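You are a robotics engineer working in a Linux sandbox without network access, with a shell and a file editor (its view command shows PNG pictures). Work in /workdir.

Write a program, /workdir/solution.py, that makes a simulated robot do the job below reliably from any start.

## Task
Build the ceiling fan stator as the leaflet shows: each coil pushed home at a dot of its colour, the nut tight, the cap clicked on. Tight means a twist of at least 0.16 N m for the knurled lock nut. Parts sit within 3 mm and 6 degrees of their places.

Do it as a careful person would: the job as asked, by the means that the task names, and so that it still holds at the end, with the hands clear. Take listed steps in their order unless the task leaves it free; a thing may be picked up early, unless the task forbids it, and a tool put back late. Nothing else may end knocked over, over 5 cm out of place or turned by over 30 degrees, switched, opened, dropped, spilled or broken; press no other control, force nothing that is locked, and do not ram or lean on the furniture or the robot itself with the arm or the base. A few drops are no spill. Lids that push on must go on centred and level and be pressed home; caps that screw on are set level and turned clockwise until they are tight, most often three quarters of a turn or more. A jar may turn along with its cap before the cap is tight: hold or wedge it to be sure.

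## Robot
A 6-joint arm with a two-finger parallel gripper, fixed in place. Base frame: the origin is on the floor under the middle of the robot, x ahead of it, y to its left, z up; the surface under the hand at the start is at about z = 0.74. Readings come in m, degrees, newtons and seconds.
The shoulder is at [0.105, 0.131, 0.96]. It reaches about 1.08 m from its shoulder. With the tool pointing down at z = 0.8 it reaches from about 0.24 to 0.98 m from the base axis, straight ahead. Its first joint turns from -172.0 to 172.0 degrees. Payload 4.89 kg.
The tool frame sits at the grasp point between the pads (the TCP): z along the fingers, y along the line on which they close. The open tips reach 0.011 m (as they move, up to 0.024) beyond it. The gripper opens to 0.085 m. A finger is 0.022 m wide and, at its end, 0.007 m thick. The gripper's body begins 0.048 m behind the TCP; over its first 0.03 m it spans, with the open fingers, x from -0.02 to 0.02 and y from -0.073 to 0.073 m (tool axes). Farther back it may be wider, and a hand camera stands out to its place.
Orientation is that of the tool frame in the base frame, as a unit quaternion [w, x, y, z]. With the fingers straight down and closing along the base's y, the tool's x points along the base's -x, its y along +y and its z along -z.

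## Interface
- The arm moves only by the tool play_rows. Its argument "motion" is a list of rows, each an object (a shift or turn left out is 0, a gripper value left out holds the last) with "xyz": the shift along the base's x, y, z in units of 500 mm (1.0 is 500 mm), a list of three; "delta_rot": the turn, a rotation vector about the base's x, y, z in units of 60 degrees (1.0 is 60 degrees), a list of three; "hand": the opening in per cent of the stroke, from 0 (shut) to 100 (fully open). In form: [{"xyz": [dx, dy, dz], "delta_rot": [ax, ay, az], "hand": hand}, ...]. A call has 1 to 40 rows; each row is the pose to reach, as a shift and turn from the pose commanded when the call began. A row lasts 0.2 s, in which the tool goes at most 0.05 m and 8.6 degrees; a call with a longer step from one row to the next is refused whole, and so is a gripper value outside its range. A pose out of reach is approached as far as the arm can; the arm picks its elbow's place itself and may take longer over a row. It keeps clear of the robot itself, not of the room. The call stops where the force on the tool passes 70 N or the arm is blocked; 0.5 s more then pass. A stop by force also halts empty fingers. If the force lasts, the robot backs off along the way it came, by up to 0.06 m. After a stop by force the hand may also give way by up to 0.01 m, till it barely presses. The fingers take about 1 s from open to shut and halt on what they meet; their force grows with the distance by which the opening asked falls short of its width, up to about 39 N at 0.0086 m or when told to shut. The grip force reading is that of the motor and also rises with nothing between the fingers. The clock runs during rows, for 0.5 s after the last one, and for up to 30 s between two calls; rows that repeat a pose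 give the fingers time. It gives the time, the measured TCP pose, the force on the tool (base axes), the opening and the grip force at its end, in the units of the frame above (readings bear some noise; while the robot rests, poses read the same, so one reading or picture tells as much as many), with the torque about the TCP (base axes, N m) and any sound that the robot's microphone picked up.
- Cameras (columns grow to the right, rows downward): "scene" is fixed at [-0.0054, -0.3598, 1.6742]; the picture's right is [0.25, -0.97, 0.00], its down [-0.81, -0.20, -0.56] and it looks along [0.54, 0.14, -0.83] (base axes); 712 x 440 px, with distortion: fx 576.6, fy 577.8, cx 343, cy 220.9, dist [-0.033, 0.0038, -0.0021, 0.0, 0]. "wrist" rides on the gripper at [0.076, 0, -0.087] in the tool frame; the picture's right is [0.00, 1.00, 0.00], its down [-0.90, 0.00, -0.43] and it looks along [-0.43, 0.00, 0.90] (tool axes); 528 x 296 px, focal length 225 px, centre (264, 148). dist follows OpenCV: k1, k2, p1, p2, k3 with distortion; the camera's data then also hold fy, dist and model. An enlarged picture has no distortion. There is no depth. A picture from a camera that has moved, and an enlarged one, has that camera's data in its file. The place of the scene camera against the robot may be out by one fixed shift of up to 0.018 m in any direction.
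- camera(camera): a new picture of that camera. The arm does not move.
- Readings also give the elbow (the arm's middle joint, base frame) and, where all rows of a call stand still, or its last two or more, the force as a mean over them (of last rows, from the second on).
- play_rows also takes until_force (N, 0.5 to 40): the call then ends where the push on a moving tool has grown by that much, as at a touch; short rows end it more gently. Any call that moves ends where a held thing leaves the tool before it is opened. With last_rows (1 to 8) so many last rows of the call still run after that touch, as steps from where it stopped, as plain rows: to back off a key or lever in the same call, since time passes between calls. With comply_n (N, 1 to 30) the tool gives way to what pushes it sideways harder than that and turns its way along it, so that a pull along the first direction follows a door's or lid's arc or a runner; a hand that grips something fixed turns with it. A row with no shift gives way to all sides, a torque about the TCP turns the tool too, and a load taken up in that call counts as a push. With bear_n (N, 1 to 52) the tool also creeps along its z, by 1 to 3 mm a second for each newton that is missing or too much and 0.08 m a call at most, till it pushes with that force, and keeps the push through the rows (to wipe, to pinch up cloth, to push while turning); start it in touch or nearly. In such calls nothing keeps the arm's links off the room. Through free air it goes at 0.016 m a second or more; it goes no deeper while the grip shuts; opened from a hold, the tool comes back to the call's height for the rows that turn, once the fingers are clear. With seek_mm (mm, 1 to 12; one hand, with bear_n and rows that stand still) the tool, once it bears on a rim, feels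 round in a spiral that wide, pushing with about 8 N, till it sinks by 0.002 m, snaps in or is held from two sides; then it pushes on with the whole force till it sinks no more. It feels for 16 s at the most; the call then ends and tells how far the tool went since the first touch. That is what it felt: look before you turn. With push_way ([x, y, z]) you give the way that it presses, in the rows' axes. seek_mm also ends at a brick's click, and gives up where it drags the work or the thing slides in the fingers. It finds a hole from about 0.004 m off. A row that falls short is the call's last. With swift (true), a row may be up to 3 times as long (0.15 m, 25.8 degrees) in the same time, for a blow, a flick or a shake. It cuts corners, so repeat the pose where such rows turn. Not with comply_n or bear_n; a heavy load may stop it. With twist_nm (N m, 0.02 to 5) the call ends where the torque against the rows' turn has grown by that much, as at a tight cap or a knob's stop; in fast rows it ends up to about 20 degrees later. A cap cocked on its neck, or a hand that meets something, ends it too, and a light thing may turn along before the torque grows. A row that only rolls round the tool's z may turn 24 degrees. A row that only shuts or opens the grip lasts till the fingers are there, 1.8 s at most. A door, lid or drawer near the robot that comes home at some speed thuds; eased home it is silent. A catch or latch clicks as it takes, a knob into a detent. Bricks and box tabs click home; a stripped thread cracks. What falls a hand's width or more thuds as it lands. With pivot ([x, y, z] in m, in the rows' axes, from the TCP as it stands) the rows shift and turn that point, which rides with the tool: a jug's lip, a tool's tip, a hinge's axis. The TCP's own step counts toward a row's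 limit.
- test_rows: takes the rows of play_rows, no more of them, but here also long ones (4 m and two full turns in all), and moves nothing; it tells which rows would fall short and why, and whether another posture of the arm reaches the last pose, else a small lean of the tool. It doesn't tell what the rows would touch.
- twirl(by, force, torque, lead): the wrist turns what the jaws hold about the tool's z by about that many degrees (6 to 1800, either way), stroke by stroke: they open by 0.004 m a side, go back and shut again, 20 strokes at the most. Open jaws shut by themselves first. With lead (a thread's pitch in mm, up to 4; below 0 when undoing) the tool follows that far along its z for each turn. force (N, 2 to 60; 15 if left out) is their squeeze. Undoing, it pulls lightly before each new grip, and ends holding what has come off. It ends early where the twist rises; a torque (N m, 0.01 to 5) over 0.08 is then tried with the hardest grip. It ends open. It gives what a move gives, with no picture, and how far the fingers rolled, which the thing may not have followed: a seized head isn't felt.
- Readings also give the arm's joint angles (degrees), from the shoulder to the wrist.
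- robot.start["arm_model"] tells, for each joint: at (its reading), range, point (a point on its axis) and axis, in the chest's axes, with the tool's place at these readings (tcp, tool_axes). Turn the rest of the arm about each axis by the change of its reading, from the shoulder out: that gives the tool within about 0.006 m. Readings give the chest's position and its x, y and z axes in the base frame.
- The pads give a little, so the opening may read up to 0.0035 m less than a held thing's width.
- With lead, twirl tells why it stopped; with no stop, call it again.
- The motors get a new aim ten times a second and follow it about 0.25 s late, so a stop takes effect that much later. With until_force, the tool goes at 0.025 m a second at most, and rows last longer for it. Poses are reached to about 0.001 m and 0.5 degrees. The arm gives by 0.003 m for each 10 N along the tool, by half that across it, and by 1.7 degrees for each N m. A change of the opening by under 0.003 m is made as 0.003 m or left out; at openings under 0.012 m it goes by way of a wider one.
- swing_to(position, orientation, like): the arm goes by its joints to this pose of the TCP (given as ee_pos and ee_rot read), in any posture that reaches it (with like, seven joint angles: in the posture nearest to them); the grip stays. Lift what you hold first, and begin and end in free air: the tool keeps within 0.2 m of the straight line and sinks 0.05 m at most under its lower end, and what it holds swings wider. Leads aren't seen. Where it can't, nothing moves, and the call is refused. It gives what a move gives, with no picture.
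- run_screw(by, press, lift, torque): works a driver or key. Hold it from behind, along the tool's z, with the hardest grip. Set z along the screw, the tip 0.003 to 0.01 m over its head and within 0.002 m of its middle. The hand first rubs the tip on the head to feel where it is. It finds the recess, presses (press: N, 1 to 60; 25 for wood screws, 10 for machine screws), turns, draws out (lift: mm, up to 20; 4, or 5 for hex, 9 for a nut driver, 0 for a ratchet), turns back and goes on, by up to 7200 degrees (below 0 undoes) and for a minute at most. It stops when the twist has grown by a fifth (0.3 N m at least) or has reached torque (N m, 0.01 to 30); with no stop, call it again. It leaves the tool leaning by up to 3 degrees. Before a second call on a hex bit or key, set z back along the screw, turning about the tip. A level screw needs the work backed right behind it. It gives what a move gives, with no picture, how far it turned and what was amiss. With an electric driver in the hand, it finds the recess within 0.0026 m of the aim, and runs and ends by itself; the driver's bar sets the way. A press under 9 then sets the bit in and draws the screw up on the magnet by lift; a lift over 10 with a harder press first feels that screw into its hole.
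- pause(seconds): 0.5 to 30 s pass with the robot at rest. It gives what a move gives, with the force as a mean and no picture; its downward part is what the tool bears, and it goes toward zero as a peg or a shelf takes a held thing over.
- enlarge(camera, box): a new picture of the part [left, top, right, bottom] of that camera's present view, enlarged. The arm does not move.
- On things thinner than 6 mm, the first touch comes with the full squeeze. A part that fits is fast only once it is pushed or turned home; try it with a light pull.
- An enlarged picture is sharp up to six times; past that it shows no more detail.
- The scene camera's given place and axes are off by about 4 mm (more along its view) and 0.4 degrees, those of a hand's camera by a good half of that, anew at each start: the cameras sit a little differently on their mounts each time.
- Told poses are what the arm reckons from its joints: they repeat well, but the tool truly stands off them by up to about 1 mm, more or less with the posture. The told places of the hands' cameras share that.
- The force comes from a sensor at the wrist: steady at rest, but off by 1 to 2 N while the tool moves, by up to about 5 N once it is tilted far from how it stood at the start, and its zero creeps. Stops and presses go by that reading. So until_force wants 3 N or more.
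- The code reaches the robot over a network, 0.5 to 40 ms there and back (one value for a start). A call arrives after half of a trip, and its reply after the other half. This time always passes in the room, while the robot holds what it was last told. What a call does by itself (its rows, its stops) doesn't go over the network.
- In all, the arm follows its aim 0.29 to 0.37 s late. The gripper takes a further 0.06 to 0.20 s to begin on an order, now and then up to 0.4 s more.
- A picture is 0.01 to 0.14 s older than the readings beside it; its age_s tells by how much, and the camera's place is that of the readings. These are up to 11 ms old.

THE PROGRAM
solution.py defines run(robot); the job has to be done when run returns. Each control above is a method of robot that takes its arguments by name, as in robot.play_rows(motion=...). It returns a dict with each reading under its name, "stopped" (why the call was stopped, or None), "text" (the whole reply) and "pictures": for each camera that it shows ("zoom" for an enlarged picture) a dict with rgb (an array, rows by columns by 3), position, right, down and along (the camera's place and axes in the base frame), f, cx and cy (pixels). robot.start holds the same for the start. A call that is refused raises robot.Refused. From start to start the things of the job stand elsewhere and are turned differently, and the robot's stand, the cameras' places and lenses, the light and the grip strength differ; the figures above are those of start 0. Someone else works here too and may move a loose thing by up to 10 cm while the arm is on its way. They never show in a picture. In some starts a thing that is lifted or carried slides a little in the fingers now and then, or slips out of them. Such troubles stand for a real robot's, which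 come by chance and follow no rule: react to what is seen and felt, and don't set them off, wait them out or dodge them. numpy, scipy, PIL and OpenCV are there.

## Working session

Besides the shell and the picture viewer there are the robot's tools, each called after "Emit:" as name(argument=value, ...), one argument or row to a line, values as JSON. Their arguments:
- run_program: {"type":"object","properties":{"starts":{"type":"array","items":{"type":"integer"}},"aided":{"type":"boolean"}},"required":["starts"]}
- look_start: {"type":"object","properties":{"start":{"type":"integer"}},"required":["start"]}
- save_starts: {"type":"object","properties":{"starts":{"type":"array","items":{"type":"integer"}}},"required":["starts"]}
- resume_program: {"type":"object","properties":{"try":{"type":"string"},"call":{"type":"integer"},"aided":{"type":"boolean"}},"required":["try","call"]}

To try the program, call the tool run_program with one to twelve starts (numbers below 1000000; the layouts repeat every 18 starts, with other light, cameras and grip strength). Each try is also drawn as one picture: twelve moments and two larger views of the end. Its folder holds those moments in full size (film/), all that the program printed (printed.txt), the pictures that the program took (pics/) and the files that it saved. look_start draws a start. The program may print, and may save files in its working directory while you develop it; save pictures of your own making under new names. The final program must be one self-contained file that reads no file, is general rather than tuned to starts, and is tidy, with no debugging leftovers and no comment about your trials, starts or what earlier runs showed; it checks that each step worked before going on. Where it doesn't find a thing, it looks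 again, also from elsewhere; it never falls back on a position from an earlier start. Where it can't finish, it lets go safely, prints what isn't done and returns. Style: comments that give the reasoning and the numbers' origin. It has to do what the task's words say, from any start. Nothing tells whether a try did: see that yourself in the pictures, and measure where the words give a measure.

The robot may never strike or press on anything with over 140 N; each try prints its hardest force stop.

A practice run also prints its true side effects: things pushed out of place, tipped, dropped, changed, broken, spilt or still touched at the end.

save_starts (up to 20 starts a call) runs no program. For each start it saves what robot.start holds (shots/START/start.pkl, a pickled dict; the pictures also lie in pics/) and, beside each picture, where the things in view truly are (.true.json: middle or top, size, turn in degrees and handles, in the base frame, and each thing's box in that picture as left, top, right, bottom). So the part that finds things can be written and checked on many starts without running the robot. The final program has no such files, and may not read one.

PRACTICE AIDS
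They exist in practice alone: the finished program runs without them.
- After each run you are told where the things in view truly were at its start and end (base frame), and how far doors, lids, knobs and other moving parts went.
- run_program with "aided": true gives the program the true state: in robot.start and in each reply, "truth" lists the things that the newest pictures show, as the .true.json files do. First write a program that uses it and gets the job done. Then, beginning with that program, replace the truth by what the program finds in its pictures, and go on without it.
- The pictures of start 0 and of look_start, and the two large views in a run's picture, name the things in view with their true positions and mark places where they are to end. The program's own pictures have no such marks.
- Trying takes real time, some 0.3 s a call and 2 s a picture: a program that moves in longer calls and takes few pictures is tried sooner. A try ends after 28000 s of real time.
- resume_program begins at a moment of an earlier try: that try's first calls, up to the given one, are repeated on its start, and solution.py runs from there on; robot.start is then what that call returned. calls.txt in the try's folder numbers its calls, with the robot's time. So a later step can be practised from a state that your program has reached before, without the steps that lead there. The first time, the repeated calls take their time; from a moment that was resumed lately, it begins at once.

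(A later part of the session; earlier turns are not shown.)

```bash
cd /workdir && wc -l src/*.py && cat src/80_build.py
```

```text
   22 src/00_head.py
   73 src/10_geometry.py
   74 src/20_picture.py
   87 src/30_stator.py
   61 src/32_bench.py
  348 src/34_parts.py
  184 src/40_arm.py
  107 src/50_eyes.py
  229 src/60_plan.py
  174 src/70_bench.py
  382 src/80_build.py
   11 src/90_run.py
 1752 total
# ---------------------------------------------------------------- the assembly
# Heights over the core. A part's seat is where its underside ends: the spacer stands on the cup's
# 3 mm floor, and the cap's bore takes the shaft's last 13 mm.
SEATS = {CUP: 0.0, SPACER: 0.003, BEARING: 0.023, WASHER: 0.034, NUT: 0.036, CAP: 0.056}
THREAD_TOP = 0.055
# The height at which the finger tips meet a seated part, and an opening at which they pass the 15 mm
# shaft and still land on it.
PRESSED_AT = {CUP: (0.003, 0.021), SPACER: (0.023, 0.019), BEARING: (0.034, 0.024), WASHER: (0.036, 0.021),
              NUT: (0.0485, 0.024), CAP: (0.0742, 0.0)}
SEATED = 0.001          # a touch tells heights to about half of this
TIGHT = 0.24            # N m: the 0.16 asked for, and room for the sensor's drift
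# Sideways and upward shifts for a coil that misses its tooth; the tooth's tip takes it in from 1.2 mm.
COIL_SEARCH = 0.0014 * np.array([(0, 0), (0, 1), (0, -1), (1, 0), (-1, 0), (1, 1), (-1, -1), (1, -1), (-1, 1),
                                 (0, 2), (0, -2)])


class Builder:
    """Takes the parts from the bench and mounts them."""

    def __init__(self, robot):
        self.robot = robot
        self.arm = Arm(robot)
        self.eyes = Eyes(robot, self.arm)
        self.bench = self.core = None
        self.grasp = None        # of the part in the hand
        self.first_sight = None  # that part's pose in the hand, as seen right after gripping
        self.on_shaft = None     # the kind of part that has last been let go, or has fallen, onto the shaft
        self.shaken = False      # something has fallen near the coils since they were pushed home
        self.clicked = False     # the last press was answered by a snap
        self.failed_grasps = []
        self.coil_shift = np.zeros(2)

    def get_bearings(self):
        self.core, phase = measure_stator(self.arm, self.eyes, *spot_stator(self.robot, self.arm, self.eyes))
        self.bench = Bench(self.arm, self.eyes, measure_board(self.arm, self.eyes, self.core, phase), phase)
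        self.bench.survey(KINDS)

    def renew_bearings(self):
        """The board lies loose on the table and may have been shifted."""
        bench = self.bench
        self.core, bench.phase = measure_stator(self.arm, self.eyes, self.core, bench.phase, self.core[2])
        bench.board = measure_board(self.arm, self.eyes, self.core, bench.phase)
        self.coil_shift = np.zeros(2)

    # ------------------------------------------------------------ taking and setting down
    def see_load(self):
        """How much lower than expected the held part shows between the fingers."""
        kind, tool = self.grasp.kind, self.arm.pose
        pose = tool * self.grasp.in_hand
        view = self.eyes.view(pose.p, 3.0, self.bench.board, [Part(kind, pose, 1.0, False)])
        drops = np.arange(-0.005, 0.018, 0.0002)
        evidence = match(kind, [view], pose.p - drops[:, None] * UP, np.tile(pose.R, (len(drops), 1, 1)), 1.0)[0]
        return drops[evidence.sum(1).argmax()]

    def pick(self, part, grasp):
        arm = self.arm
        above = backed_off(grasp.pose, APPROACH)
        self.bench.travel(above, grip=grasp.opening)
        # A touch in the last 3 mm is the ground, as round a washer that lies flat.
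        if arm.feel(grasp.pose, 5, step=0.005) and np.linalg.norm(arm.pose.p - grasp.pose.p) > 0.003:
            self.failed_grasps.append(grasp.pose)
            arm.go(above)
            raise Trouble("a finger met something on its way down")
        if not grasp.narrowest < arm.set_grip(0) < grasp.widest:
            self.failed_grasps.append(grasp.pose)
            arm.set_grip(max(grasp.opening, arm.opening + 0.004))
            arm.go(above)
            raise Trouble("the fingers did not close on the " + part.kind.name)
        self.bench.take_away(part)
        grasp.in_hand = grasp.in_hand.shifted((0, 0, arm.aim.to_local(grasp.pose.p)[2]))
        grasp.width = max(grasp.width, arm.opening)
        self.grasp, arm.load_width = grasp, grasp.narrowest - 0.001
        if grasp.final and not grasp.kind.is_round:
            self.first_sight = self.see_load()
        # Straight up if there is room, so that a part that slips falls back where it lay.
        lifted, obstacles = arm.aim.shifted(UP * APPROACH), self.bench.obstacles()
        room = [min(obstacles.gap(pose, grasp.width, grasp) for pose in arm.line(arm.aim, end, 0.012))
                for end in (lifted, above)]
        arm.go(lifted if room[0] >= min(room[1], ROOMY) - 0.001 else above, step=0.02)

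    def allow_for_slide(self):
        """A coil may slide down in the fingers on its way. Comparing with the picture taken when they
        closed cancels the fit's bias; what is under 1.5 mm is noise, and the tooth takes it in."""
        slide = self.see_load() - self.first_sight
        if slide > 0.0015:
            self.grasp.in_hand = self.grasp.in_hand.shifted((0, 0, slide))
            self.first_sight += slide
        if slide > 0.009:   # about half of what the pads held: the coil would tip over at the tooth
            raise Trouble("the coil has slid too far in the fingers")

    def set_down(self):
        """Put the held part on a free spot of the board, or else back where it lay."""
        arm, bench, grasp = self.arm, self.bench, self.grasp
        pose = plan_set_down(grasp, bench.obstacles(), arm.aim.p)
        if pose is None:
            pose = grasp.pose
            self.failed_grasps.append(pose)
        bench.travel(pose.shifted(UP * 0.02), load=grasp)
        arm.feel(pose.shifted(-UP * 0.003), 3.5, step=0.002)
        placed = Part(grasp.kind, arm.pose * grasp.in_hand, 1.0, True)
        self.let_go(0.012)
        bench.parts.append(placed)
        arm.go(backed_off(arm.aim, APPROACH), step=0.02)

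    def let_go(self, by):
        self.arm.set_grip(self.grasp.width + by)
        self.grasp = None

    def fetch(self, kind):
        """Take a part of this kind upright from above, standing it up first if need be."""
        for _ in range(5):
            part = self.bench.locate(kind)
            if part is None:
                raise Stuck("no loose " + kind.name + " is to be seen")
            plan = plan_grasp(part, self.bench.obstacles(without=part), self.failed_grasps)
            if plan is None:
                self.bench.misses.append(part.pose.p)
                raise Trouble("the hand cannot get at the " + kind.name)
            self.pick(part, plan[1])
            if self.grasp.final:
                return
            self.set_down()
        raise Trouble("the " + kind.name + " will not stand")

    def free_hand(self):
        """Set down what is held and rise; if a part has dropped, look where it has gone."""
        arm = self.arm
        if self.grasp and arm.load_width:
            self.set_down()
        dropped, self.grasp, where = self.grasp, None, arm.pose.p
        arm.go(arm.aim.shifted(UP * max(0.0, TABLE_Z + CORE_HEIGHT + 0.12 - where[2])), step=0.02)
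        if dropped:
            bench, kind = self.bench, dropped.kind
            bench.scan(np.r_[where[:2], bench.board.top + 0.01], [kind])
            seen = any(part.kind is kind and part.quality > SURE for part in bench.parts)
            if bench.board.from_shaft(where) < 0.015 and not seen:
                self.on_shaft = kind
            self.shaken |= bench.board.from_shaft(where) < STATOR_RADIUS + kind.half[0]

    # ------------------------------------------------------------ coils
    def at_tooth(self, number):
        """Tool orientation at a tooth: the camera outside, unless the last joint cannot get there."""
        tooth = self.bench.tooth(number, 0.08)
        R = tool_down(heading_of(tooth.R[:, 0]))
        return R if abs(self.arm.kinematics.roll_of(Pose(tooth.p, R))) < ROLL_LIMIT - 3 else turn(UP, 180) @ R

    def mount_coil(self, number):
        """Slide a coil two thirds onto its tooth; any farther, the fingers would jam between its
        neighbours. Then push it home."""
        arm, bench, R = self.arm, self.bench, self.at_tooth(number)
        self.fetch(COILS[DOT_COLOURS[number]])

        def holding_at(radius, shift):
            place = bench.tooth(number, radius).p + R[:, 1] * shift[0] + UP * shift[1]
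            return Pose(place - R @ self.grasp.in_hand.p, R)

        bench.travel(holding_at(0.11, self.coil_shift), load=self.grasp)
        for attempt, shift in enumerate(self.coil_shift + COIL_SEARCH):
            if attempt < 2:
                self.allow_for_slide()
            arm.go(holding_at(0.0885, shift), step=0.02)
            # The hole's chamfer takes up to 8 N to pull the arm into line.
            if not arm.feel(holding_at(0.081, shift), 9, step=0.001):
                arm.feel(holding_at(0.0715, shift), 9, step=0.002)
            if bench.board.from_shaft(arm.pose.to_world(self.grasp.in_hand.p)) < 0.0735:
                break
            arm.go(holding_at(0.0885, shift), step=0.01)
        else:
            arm.go(holding_at(0.11, shift), step=0.01)
            raise Misfit("the coil does not go onto its tooth")
        self.coil_shift = (self.coil_shift + shift) / 2
        self.let_go(0.004)
        # Leaving upward, the fingers cannot drag a neighbour off its seat.
        arm.go(arm.aim.shifted(UP * 0.026), step=0.013)
        if not self.push_home(number):
            raise Trouble("the coil did not stay on its tooth")

    def push_home(self, number):
        """Push on the coil's outer flange with the fingers astride the tooth, which is 12 mm wide.
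        The coil slides freely, and the whole board would from about 25 N on, so the push is gentle.
        Returns whether there was a coil."""
        arm, bench, R = self.arm, self.bench, self.at_tooth(number)

        def pushing_at(radius):
            # Half the coil and half a finger lie between the coil's middle and the TCP.
            return Pose(bench.tooth(number, radius + 0.022).p + R[:, 1] * self.coil_shift[0] + UP * 0.018, R)

        ready, over = pushing_at(0.078), pushing_at(0.078).shifted(UP * 0.026)
        if np.linalg.norm(arm.aim.p - over.p) > 0.08 or np.linalg.norm(turn_between(arm.aim.R, R)) > 45:
            bench.travel(over, grip=0.016)
        arm.follow(arm.line(arm.aim, over, 0.02) + arm.line(over, ready, 0.013), grip=0.016)
        for force in (4, 8, 12):
            met = arm.feel(pushing_at(COIL_HOME - 0.004), force, creep=0.006)
            short = bench.board.from_shaft(arm.pose.p) - 0.022 - COIL_HOME
            if short < 0.0015:
                break
            arm.go(arm.aim.shifted(ready.p - pushing_at(0.074).p), step=0.004)
        arm.follow(arm.line(arm.aim, ready, 0.01) + arm.line(ready, over, 0.013))
        if short >= 0.0015:
            raise Stuck(f"a coil stays {1000 * short:.1f} mm off its seat")
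        return met

    def reseat_coils(self):
        """Nothing but friction holds a coil, and mounting its neighbours may have shifted it."""
        for number in range(12):
            if not self.push_home(number):
                self.mount_coil(number)
        self.shaken = False

    def recheck_coils(self):
        if self.shaken:
            self.reseat_coils()

    # ------------------------------------------------------------ parts on the shaft
    def on_axis(self, height):
        """The tool over the shaft with its TCP this far over the core, the last joint mid-range."""
        return self.arm.kinematics.with_roll(self.core + UP * height, -UP, 0.0)

    def thread_on(self, kind, force):
        """Bring a part over the shaft, lower it till it is on its seat or meets `force`, and let go.
        If it lands on the shaft's top or on the thread's shoulder, it feels its way in."""
        arm, bench = self.arm, self.bench
        if self.on_shaft is kind:
            return
        self.fetch(kind)
        foot = self.grasp.in_hand.p + (0, 0, kind.half[2])

        def holding_at(height):
            axis = self.on_axis(height)
            return axis.shifted(-axis.R @ foot)

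        def height():
            return arm.pose.to_world(foot)[2] - self.core[2]

        over = holding_at(SHAFT_HEIGHT + 0.014)   # clear of the shaft even if the part slides down in the fingers
        beside = over.shifted(unit((arm.aim.p - self.core) * (1, 1, 0)) * BYPASS)
        bench.travel(beside.shifted(-UP * 0.06), load=self.grasp)
        arm.follow(arm.line(arm.aim, beside, 0.03) + arm.line(beside, over, 0.04))
        rim = (THREAD_TOP if kind is not CAP else SHAFT_HEIGHT - 0.004) - 0.003
        for _ in range(3):
            # The aim lies deeper by what the arm gives, a millimetre for 3 N.
            if not arm.feel(holding_at(SEATS[kind] - force / 3000), force) or height() < rim:
                break
            arm.go(holding_at(height() + 0.001), step=0.002)
            arm.bear(force, 1.0, seek_mm=3)
            if height() < rim:
                arm.feel(arm.aim.shifted(UP * (SEATS[kind] - height() - 0.002)), 5)
                break
            if kind is BEARING and height() < THREAD_TOP + 0.001:
                break   # its press fit begins here
        else:
            arm.go(over, step=0.01)
            arm.go(beside, step=0.03)
            raise Misfit("the " + kind.name + " does not go onto the shaft")
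        self.on_shaft = kind
        self.let_go(0.006)

    def touch(self, kind, force=0):
        """Lower the finger tips onto the part on the shaft, press with `force`, and rise again.
        Returns how far over its seat they met it."""
        arm, (top, opening) = self.arm, PRESSED_AT[kind]
        tips = tip_reach(opening)
        clear = self.on_axis(SHAFT_HEIGHT + 0.03 + tips)
        if self.bench.board.from_shaft(arm.aim.p) > 0.005:
            self.bench.travel(clear)
        if np.linalg.norm(arm.aim.p - clear.p) > 0.001:
            arm.go(clear, step=0.02)
        arm.set_grip(opening)
        arm.feel(self.on_axis(top + tips - 0.003), 4, step=0.004)
        over = arm.pose.p[2] - tips - self.core[2] - top
        missing = over < -min(0.002, kind.half[2])
        if force and not missing:
            arm.bear(force, 4.0)
            self.clicked = arm.heard("snap")
        # Tips that have slid down beside the part must not lift it. Inside the cup, opening would.
        if kind is not CUP:
            arm.set_grip(arm.opening + 0.008)
        arm.go(clear, step=0.02)
        if missing:
            self.on_shaft = None
            raise Trouble("the " + kind.name + " is not on the shaft")
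        return over

    def press_home(self, kind, forces):
        """Press with one force after the other till the part has clicked or is on its seat, and return
        how far it stays over that. The fingers splay under load, so a light touch does the measuring."""
        for force in forces:
            self.touch(kind, force)
            over = 0.0 if self.clicked else self.touch(kind)
            if over < SEATED:
                break
        return over

    def mount_ring(self, kind):
        """Cup, spacer, bearing or washer. Only the bearing is a press fit, and it may take more than
        the 23 N at which a part slides in the fingers, so the tips finish the job. The spacer's
        wall is too thin to press on; the bearing pushes it home."""
        self.thread_on(kind, 18 if kind is BEARING else 8)
        if kind is SPACER:
            self.touch(kind)
            return
        over = self.press_home(kind, (30, 36, 45, 52) if kind is BEARING else (10, 25, 45))
        if over > 2 * SEATED:
            raise Stuck(f"the {kind.name} stays {1000 * over:.1f} mm off its seat")

    def holds_twist(self):
        """Grip the nut and turn it a little; tight, it answers with the full twist."""
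        arm = self.arm
        arm.go(self.on_axis(SEATS[NUT] + 0.003 + tip_reach(2 * NUT.half[0])), grip=0.046, step=0.01)
        idle = arm.reading["wrist_torque"][2]
        arm.set_grip(0)
        for _ in range(12):
            arm.play([Pose(arm.aim.p, turn(-UP, 1.0) @ arm.aim.R)] * 2)
            twist = arm.reading["wrist_torque"][2] - idle
            if twist > TIGHT - 0.03:
                break
        arm.set_grip(0.046)
        return twist > TIGHT - 0.03

    def mount_nut(self):
        arm = self.arm
        self.thread_on(NUT, 6)
        over = self.touch(NUT)
        arm.go(arm.aim, grip=0.046)
        arm.go(self.on_axis(SEATS[NUT] + over + 0.003 + tip_reach(2 * NUT.half[0])), step=0.01)
        # The nut has 7 mm of thread to run down, which takes some six turns.
        for _ in range(5):
            reply = arm.take(self.robot.twirl(by=1200, force=15, torque=TIGHT, lead=1.5))
            arm.grip = arm.opening
            if reply["stopped"]:
                arm.go(self.on_axis(SHAFT_HEIGHT + 0.035), step=0.02)
                if self.holds_twist():
                    break
        else:
            raise Stuck("the nut does not get tight")
        over = self.touch(NUT)
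        if over > 2 * SEATED:
            raise Stuck(f"the nut is tight {1000 * over:.1f} mm off its seat")

    def mount_cap(self):
        """The cap comes to rest 1.4 mm over its seat and snaps on from there."""
        self.thread_on(CAP, 8)
        if self.press_home(CAP, (30, 45, 52)) >= SEATED:
            raise Stuck("the cap did not click")

    # ------------------------------------------------------------ the whole job
    def steps(self):
        """The leaflet's steps as (name, method, arguments...)."""
        steps = [("finding the stator", self.get_bearings)]
        for colour in ("red", "yellow", "blue"):
            teeth = [number for number in range(12) if DOT_COLOURS[number] == colour]
            steps += [(f"{colour} coil on tooth {number + 1}", self.mount_coil, number) for number in teeth]
        steps.append(("pushing all coils home", self.reseat_coils))
        steps += [(kind.name, self.mount_ring, kind) for kind in (CUP, SPACER, BEARING, WASHER)]
        return steps + [("nut", self.mount_nut), ("cap", self.mount_cap), ("last check", self.recheck_coils)]

    def persist(self, step, *args):
        """Run a step, starting it afresh after each trouble."""
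        trouble = None
        for _ in range(10):
            try:
                if trouble:
                    self.free_hand()
                if isinstance(trouble, Misfit):
                    self.renew_bearings()
                return step(*args)
            except (Trouble, self.robot.Refused) as error:
                trouble = error
                print("Trying again:", trouble)
        raise Stuck(trouble)

    def clear_off(self):
        """Leave the hand empty, open and well above the work."""
        for _ in range(3):
            try:
                self.free_hand()
                self.arm.go(self.arm.aim.shifted(UP * 0.08), grip=OPEN)
                return
            except (Trouble, self.robot.Refused) as error:
                print("While clearing off:", error)
```

```bash
cd /workdir && cat src/70_bench.py && cat src/90_run.py && cat dev/inject.py
```

```text
# ---------------------------------------------------------------- what lies on the bench
COIL_HOME = 0.0585      # from the shaft to the middle of a coil that lies against the hub
TOOTH_DROP = 0.0066     # from the core's top to the middle of a tooth
BYPASS = STATOR_RADIUS + 0.05   # from the shaft to a hand that passes the coils at their own height
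MAYBE, SURE = 0.12, 0.3   # qualities of a fit: worth a close look; taken for a true part


class Bench:
    """Keeps track of the loose parts and the obstacles, and moves the hand between them."""

    def __init__(self, arm, eyes, board, phase):
        self.arm, self.eyes, self.board, self.phase = arm, eyes, board, phase
        self.cloud = np.zeros((0, 3))
        self.parts = []
        self.surveys = 0
        self.misses = []   # places where a part was not found or could not be taken

    def obstacles(self, without=None):
        """Known parts count with their true shape, everything else as stereo shows it."""
        cloud, shapes = self.cloud, []
        for part in self.parts:
            if part.quality >= SURE:
                cloud = self.apart_from(part, cloud)
                if part is not without:
                    shapes.append(part.pose.to_world(part.kind.samples[3.5][:, :3]))
        return Obstacles(np.vstack([fixed_points(self.board), cloud, *shapes]), self.board, self.arm.kinematics)

    def apart_from(self, part, cloud):
        """Stereo fattens outlines by up to 10 mm. Beside the board, such points may also belong to
        the things that a part has rolled against, so fewer are dropped there."""
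        margin = np.where(self.board.inside_by(cloud) > -0.005, 0.011, 0.005)
        return cloud[part.kind.outside_by(part.pose, cloud) > margin]

    def take_away(self, part):
        self.cloud = self.apart_from(part, self.cloud)
        self.parts.remove(part)

    def tooth(self, number, radius=COIL_HOME):
        """The pose of a coil on this tooth, its middle that far from the shaft."""
        heading = self.phase + 30 * number
        return Pose(self.board.core + level(heading) * radius - UP * TOOTH_DROP, turn(UP, heading))

    def travel(self, goal, grip=None, load=None):
        """Up, across and down to `goal`. A load goes low and round the stator, so that it neither
        falls far nor onto the work if it slips."""
        arm, obstacles, core = self.arm, self.obstacles(), self.board.core
        opening = load.width if load else OPEN
        best = None
        heights = (0.012, 0.03, 0.055, 0.125) if load else (0.11, 0.18)   # of the TCP over the core
        for height, turning in product(heights, ((0, 1), (0.5, 1), (0, 0.5))):
            start, end = (pose.shifted(UP * max(0.0, core[2] + height - pose.p[2])) for pose in (arm.aim, goal))
            via = round_the_stator(start.p, end.p, core, BYPASS) if load else ()
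            poses = arm.line(start, end, 0.03 if load else 0.048, via, turning)
            gap = min(obstacles.gap(pose, opening, load) for pose in poses)
            if best is None or gap > best[0] + 0.002:
                best = (gap, start, poses)
            if gap > 0.009:
                break
        _, start, poses = best
        if start.p[2] > arm.aim.p[2] + 0.001:
            arm.go(start, step=0.03)
        arm.follow(poses, grip)
        if poses[-1].p[2] > goal.p[2] + 0.0001:
            arm.go(goal, step=0.03)

    def look(self, target, distance, headings, stations):
        """Views of `target` from stations (shift sideways, zoom) in a row; the first two make a
        stereo pair. Far targets need a tilted hand. Returns None if no stance will do."""
        obstacles = self.obstacles()
        headings = sorted(headings, key=lambda heading: level(heading) @ target)[:2]
        for tilt, heading, farther in product(range(0, 50, 5), headings, (0, 0.05)):
            middle = stance(target, distance + farther, heading, tilt)
            inward = middle.R[:, 1] * (np.sign(middle.R[:, 1] @ (self.board.core - target)) or 1)
            poses = [middle.shifted(inward * shift) for shift, _ in stations]
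            if all(obstacles.gap(pose, OPEN) > 0.01 for pose in poses):
                break
        else:
            return None
        views = []
        for pose, (_, zoom) in zip(poses, stations):
            self.travel(pose, grip=OPEN)
            views.append(self.eyes.view(target, zoom, self.board, self.parts))
        self.note_obstacles(*sorted(views[:2], key=lambda view: view.pose.p @ middle.R[:, 1]), distance + farther)
        return views

    def note_obstacles(self, left, right, distance):
        points, colours = stereo_cloud(left, right, 0.45 * distance, 1.5 * distance)
        # Bare wood has too little pattern to be matched; the board is known anyway.
        tint = colour_features(colours * (BOARD_RGB / left.wood)) - colour_features(BOARD_RGB)
        bare = (np.abs(tint) < (0.03, 0.03, 0.35)).all(-1)
        bare &= self.board.inside_by(left.on_level(left.project(points), self.board.top)) > -0.002
        points = points[~bare & (points[:, 2] > self.board.ground(points) + 0.02 * distance)]
        points, counts = thin_out(points, 0.003)
        # What these pictures show replaces what was known, except for tall things: they may be thin
        # enough to be missed.
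        old = self.cloud
        stale = left.shows(old, 5) & right.shows(old, 5) & (old[:, 2] < self.board.top + 0.05)
        self.cloud = thin_out(np.vstack([points[counts >= 4], old[~stale]]), 0.003)[0]

    def is_loose(self, part):
        """Tells a loose part from one that is mounted, and from the stator's own colours."""
        place = part.pose.p
        if self.board.from_shaft(place) < 0.012 or self.board.inside_by(place) < -0.16:
            return False
        return part.kind.is_round or all(np.linalg.norm(place - self.tooth(n).p) > 0.016 for n in range(12))

    def note_part(self, part):
        """Add a part to the list, unless something at its place explains the pictures better."""
        rivals = [other for other in self.parts if other.overlaps(part)]
        if part.quality > MAYBE and self.is_loose(part) and all(o.quality < part.quality for o in rivals):
            self.parts = [other for other in self.parts if other not in rivals] + [part]

    def scan(self, target, kinds, skew=20):
        """Note the parts of these kinds within some 0.18 m of `target` along the board, 0.12 m across.
        The pair is taken askew to the board, since stereo misses edges that run along its base."""
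        views = self.look(target, 0.35, self.phase + skew + np.array([90, -90]), ((-0.03, 1.85), (0.03, 1.85)))
        for kind in kinds if views else ():
            for guess in find_blobs(kind, views, self.board, target, 0.26)[:12]:
                if self.board.inside_by(guess) > -0.16 and all(view.shows(guess, 10) for view in views):
                    self.note_part(fit_part(kind, views, guess, self.board, False))

    def survey(self, kinds):
        """Scan the board and its surroundings, each time from other places than the last."""
        board, again = self.board, self.surveys % 2
        self.surveys += 1
        (u0, v0), (u1, v1) = board.low + (0.04, 0.06), board.high - (0.02, 0.03)
        along = np.linspace(u0 - 0.06 * again, u1 + 0.04 * again, 3 + again)
        for i, u in enumerate(along):
            for v in (v0 - 0.02 * again, v1 + 0.03 * again)[::1 if i % 2 else -1]:
                self.scan(board.frame.to_world([u, v, 0.01]), kinds, -20 if again else 20)

    def misses_at(self, part):
        return sum(np.linalg.norm(place - part.pose.p) < 0.015 for place in self.misses)

    def examine(self, guess):
        """Look closely at a part from the list, just before it is taken, since it may have been
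        moved. The third view, from well aside, tells its tilt. Returns the part as it is, or None."""
        kind, target = guess.kind, guess.pose.p
        swing = (45, 20, 70)[self.misses_at(guess) % 3]   # after a miss it looks from elsewhere
        views = self.look(target, 0.26, self.phase + np.arange(swing, 360, 90), ((-0.025, 2), (0.025, 2), (0.14, 3)))
        self.parts.remove(guess)
        places = []
        if views:
            places = [np.r_[target[:2], self.board.support(target)]]
            places += [blob for blob in find_blobs(kind, views[:2], self.board, target, 0.05)
                       if 0.008 < np.linalg.norm((blob - target)[:2]) < 0.035]
        for place in places:
            part = fit_part(kind, views, place, self.board, True)
            if part.quality > SURE and self.is_loose(part):
                self.parts = [other for other in self.parts if not other.overlaps(part)] + [part]
                return part
        self.misses.append(target)
        if guess.quality > SURE:
            self.scan(target, [kind], -20)
        return None

    def locate(self, kind):
        """A loose part of this kind, freshly seen: an easy one first, to make room for the others."""
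        def effort(part):
            awkward = not part.upright or self.board.inside_by(part.pose.p) < 0
            ease = 0.5 * awkward + self.board.from_shaft(part.pose.p)
            return 0.4 * self.misses_at(part) + (2 - part.quality if part.quality < SURE or kind.is_round else ease)

        for search in range(3):
            if search:
                self.survey([kind])
            for _ in range(5):
                known = [part for part in self.parts if part.kind is kind]
                part = known and self.examine(min(known, key=effort))
                if part:
                    return part
        return None


def run(robot):
    builder = Builder(robot)
    steps = builder.steps()
    try:
        while steps:
            builder.persist(*steps[0][1:])
            steps.pop(0)
        print("The stator is built.")
    except Exception as reason:   # whatever it is, the hand must not be left holding something
        print(f"Gave up: {reason}. Not done: " + ", ".join(step[0] for step in steps))
    builder.clear_off()


# ======================= practice only: drop the load now and then, to exercise the recovery
_RNG = [None]; _INJ = {'left': None, 'b': None, 'count': {}}
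_pk0 = Builder.pick
def _pk1(b, part, g):
    if _RNG[0] is None: _RNG[0] = np.random.default_rng(int(abs(b.core[0] * 1e7 + b.core[1] * 1e6)) + SEED)
    n = _INJ['count'].get(part.kind.name, 0); _INJ['b'] = b
    p = (P_RING if part.kind.is_round else P_COIL) if n < 1 + (not part.kind.is_round) else 0
    _INJ['left'] = int(_RNG[0].integers(1, 60 if part.kind.is_round else 45)) if _RNG[0].random() < p else None
    return _pk0(b, part, g)
Builder.pick = _pk1
_ga = _Robot.__getattr__
def _ga1(s, name):
    call = _ga(s, name)
    if name != 'play_rows': return call
    def f(**kw):
        b, rows = _INJ['b'], kw['motion']
        if _INJ['left'] is None or not b.arm.load_width or 'bear_n' in kw: return call(**kw)
        if _INJ['left'] >= len(rows):
            _INJ['left'] -= len(rows); return call(**kw)
        i, _INJ['left'] = _INJ['left'], None
        at = b.arm.aim.p + 0.5 * np.array(rows[i]['xyz'])
        if b.bench.board.from_shaft(at) < 0.1 and at[2] < b.core[2] + 0.04 or 'until_force' in kw and at[2] < b.core[2]: return call(**kw)
        name = b.grasp.kind.name; _INJ['count'][name] = _INJ['count'].get(name, 0) + 1
        wide = 100 * (b.arm.opening + 0.008) / OPEN
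        call(motion=rows[:i] + [dict(rows[i], hand=wide)] * 3)
        r = dict(call(motion=[{'hand': 0}])); r['stopped'] = 'held thing left (injected)'
        _l('* INJECT', name, 'from shaft %.0f' % (1000 * b.bench.board.from_shaft(at)), 'z %.3f' % at[2], _r(at, 3, 1))
        return r
    return f
_Robot.__getattr__ = _ga1
```

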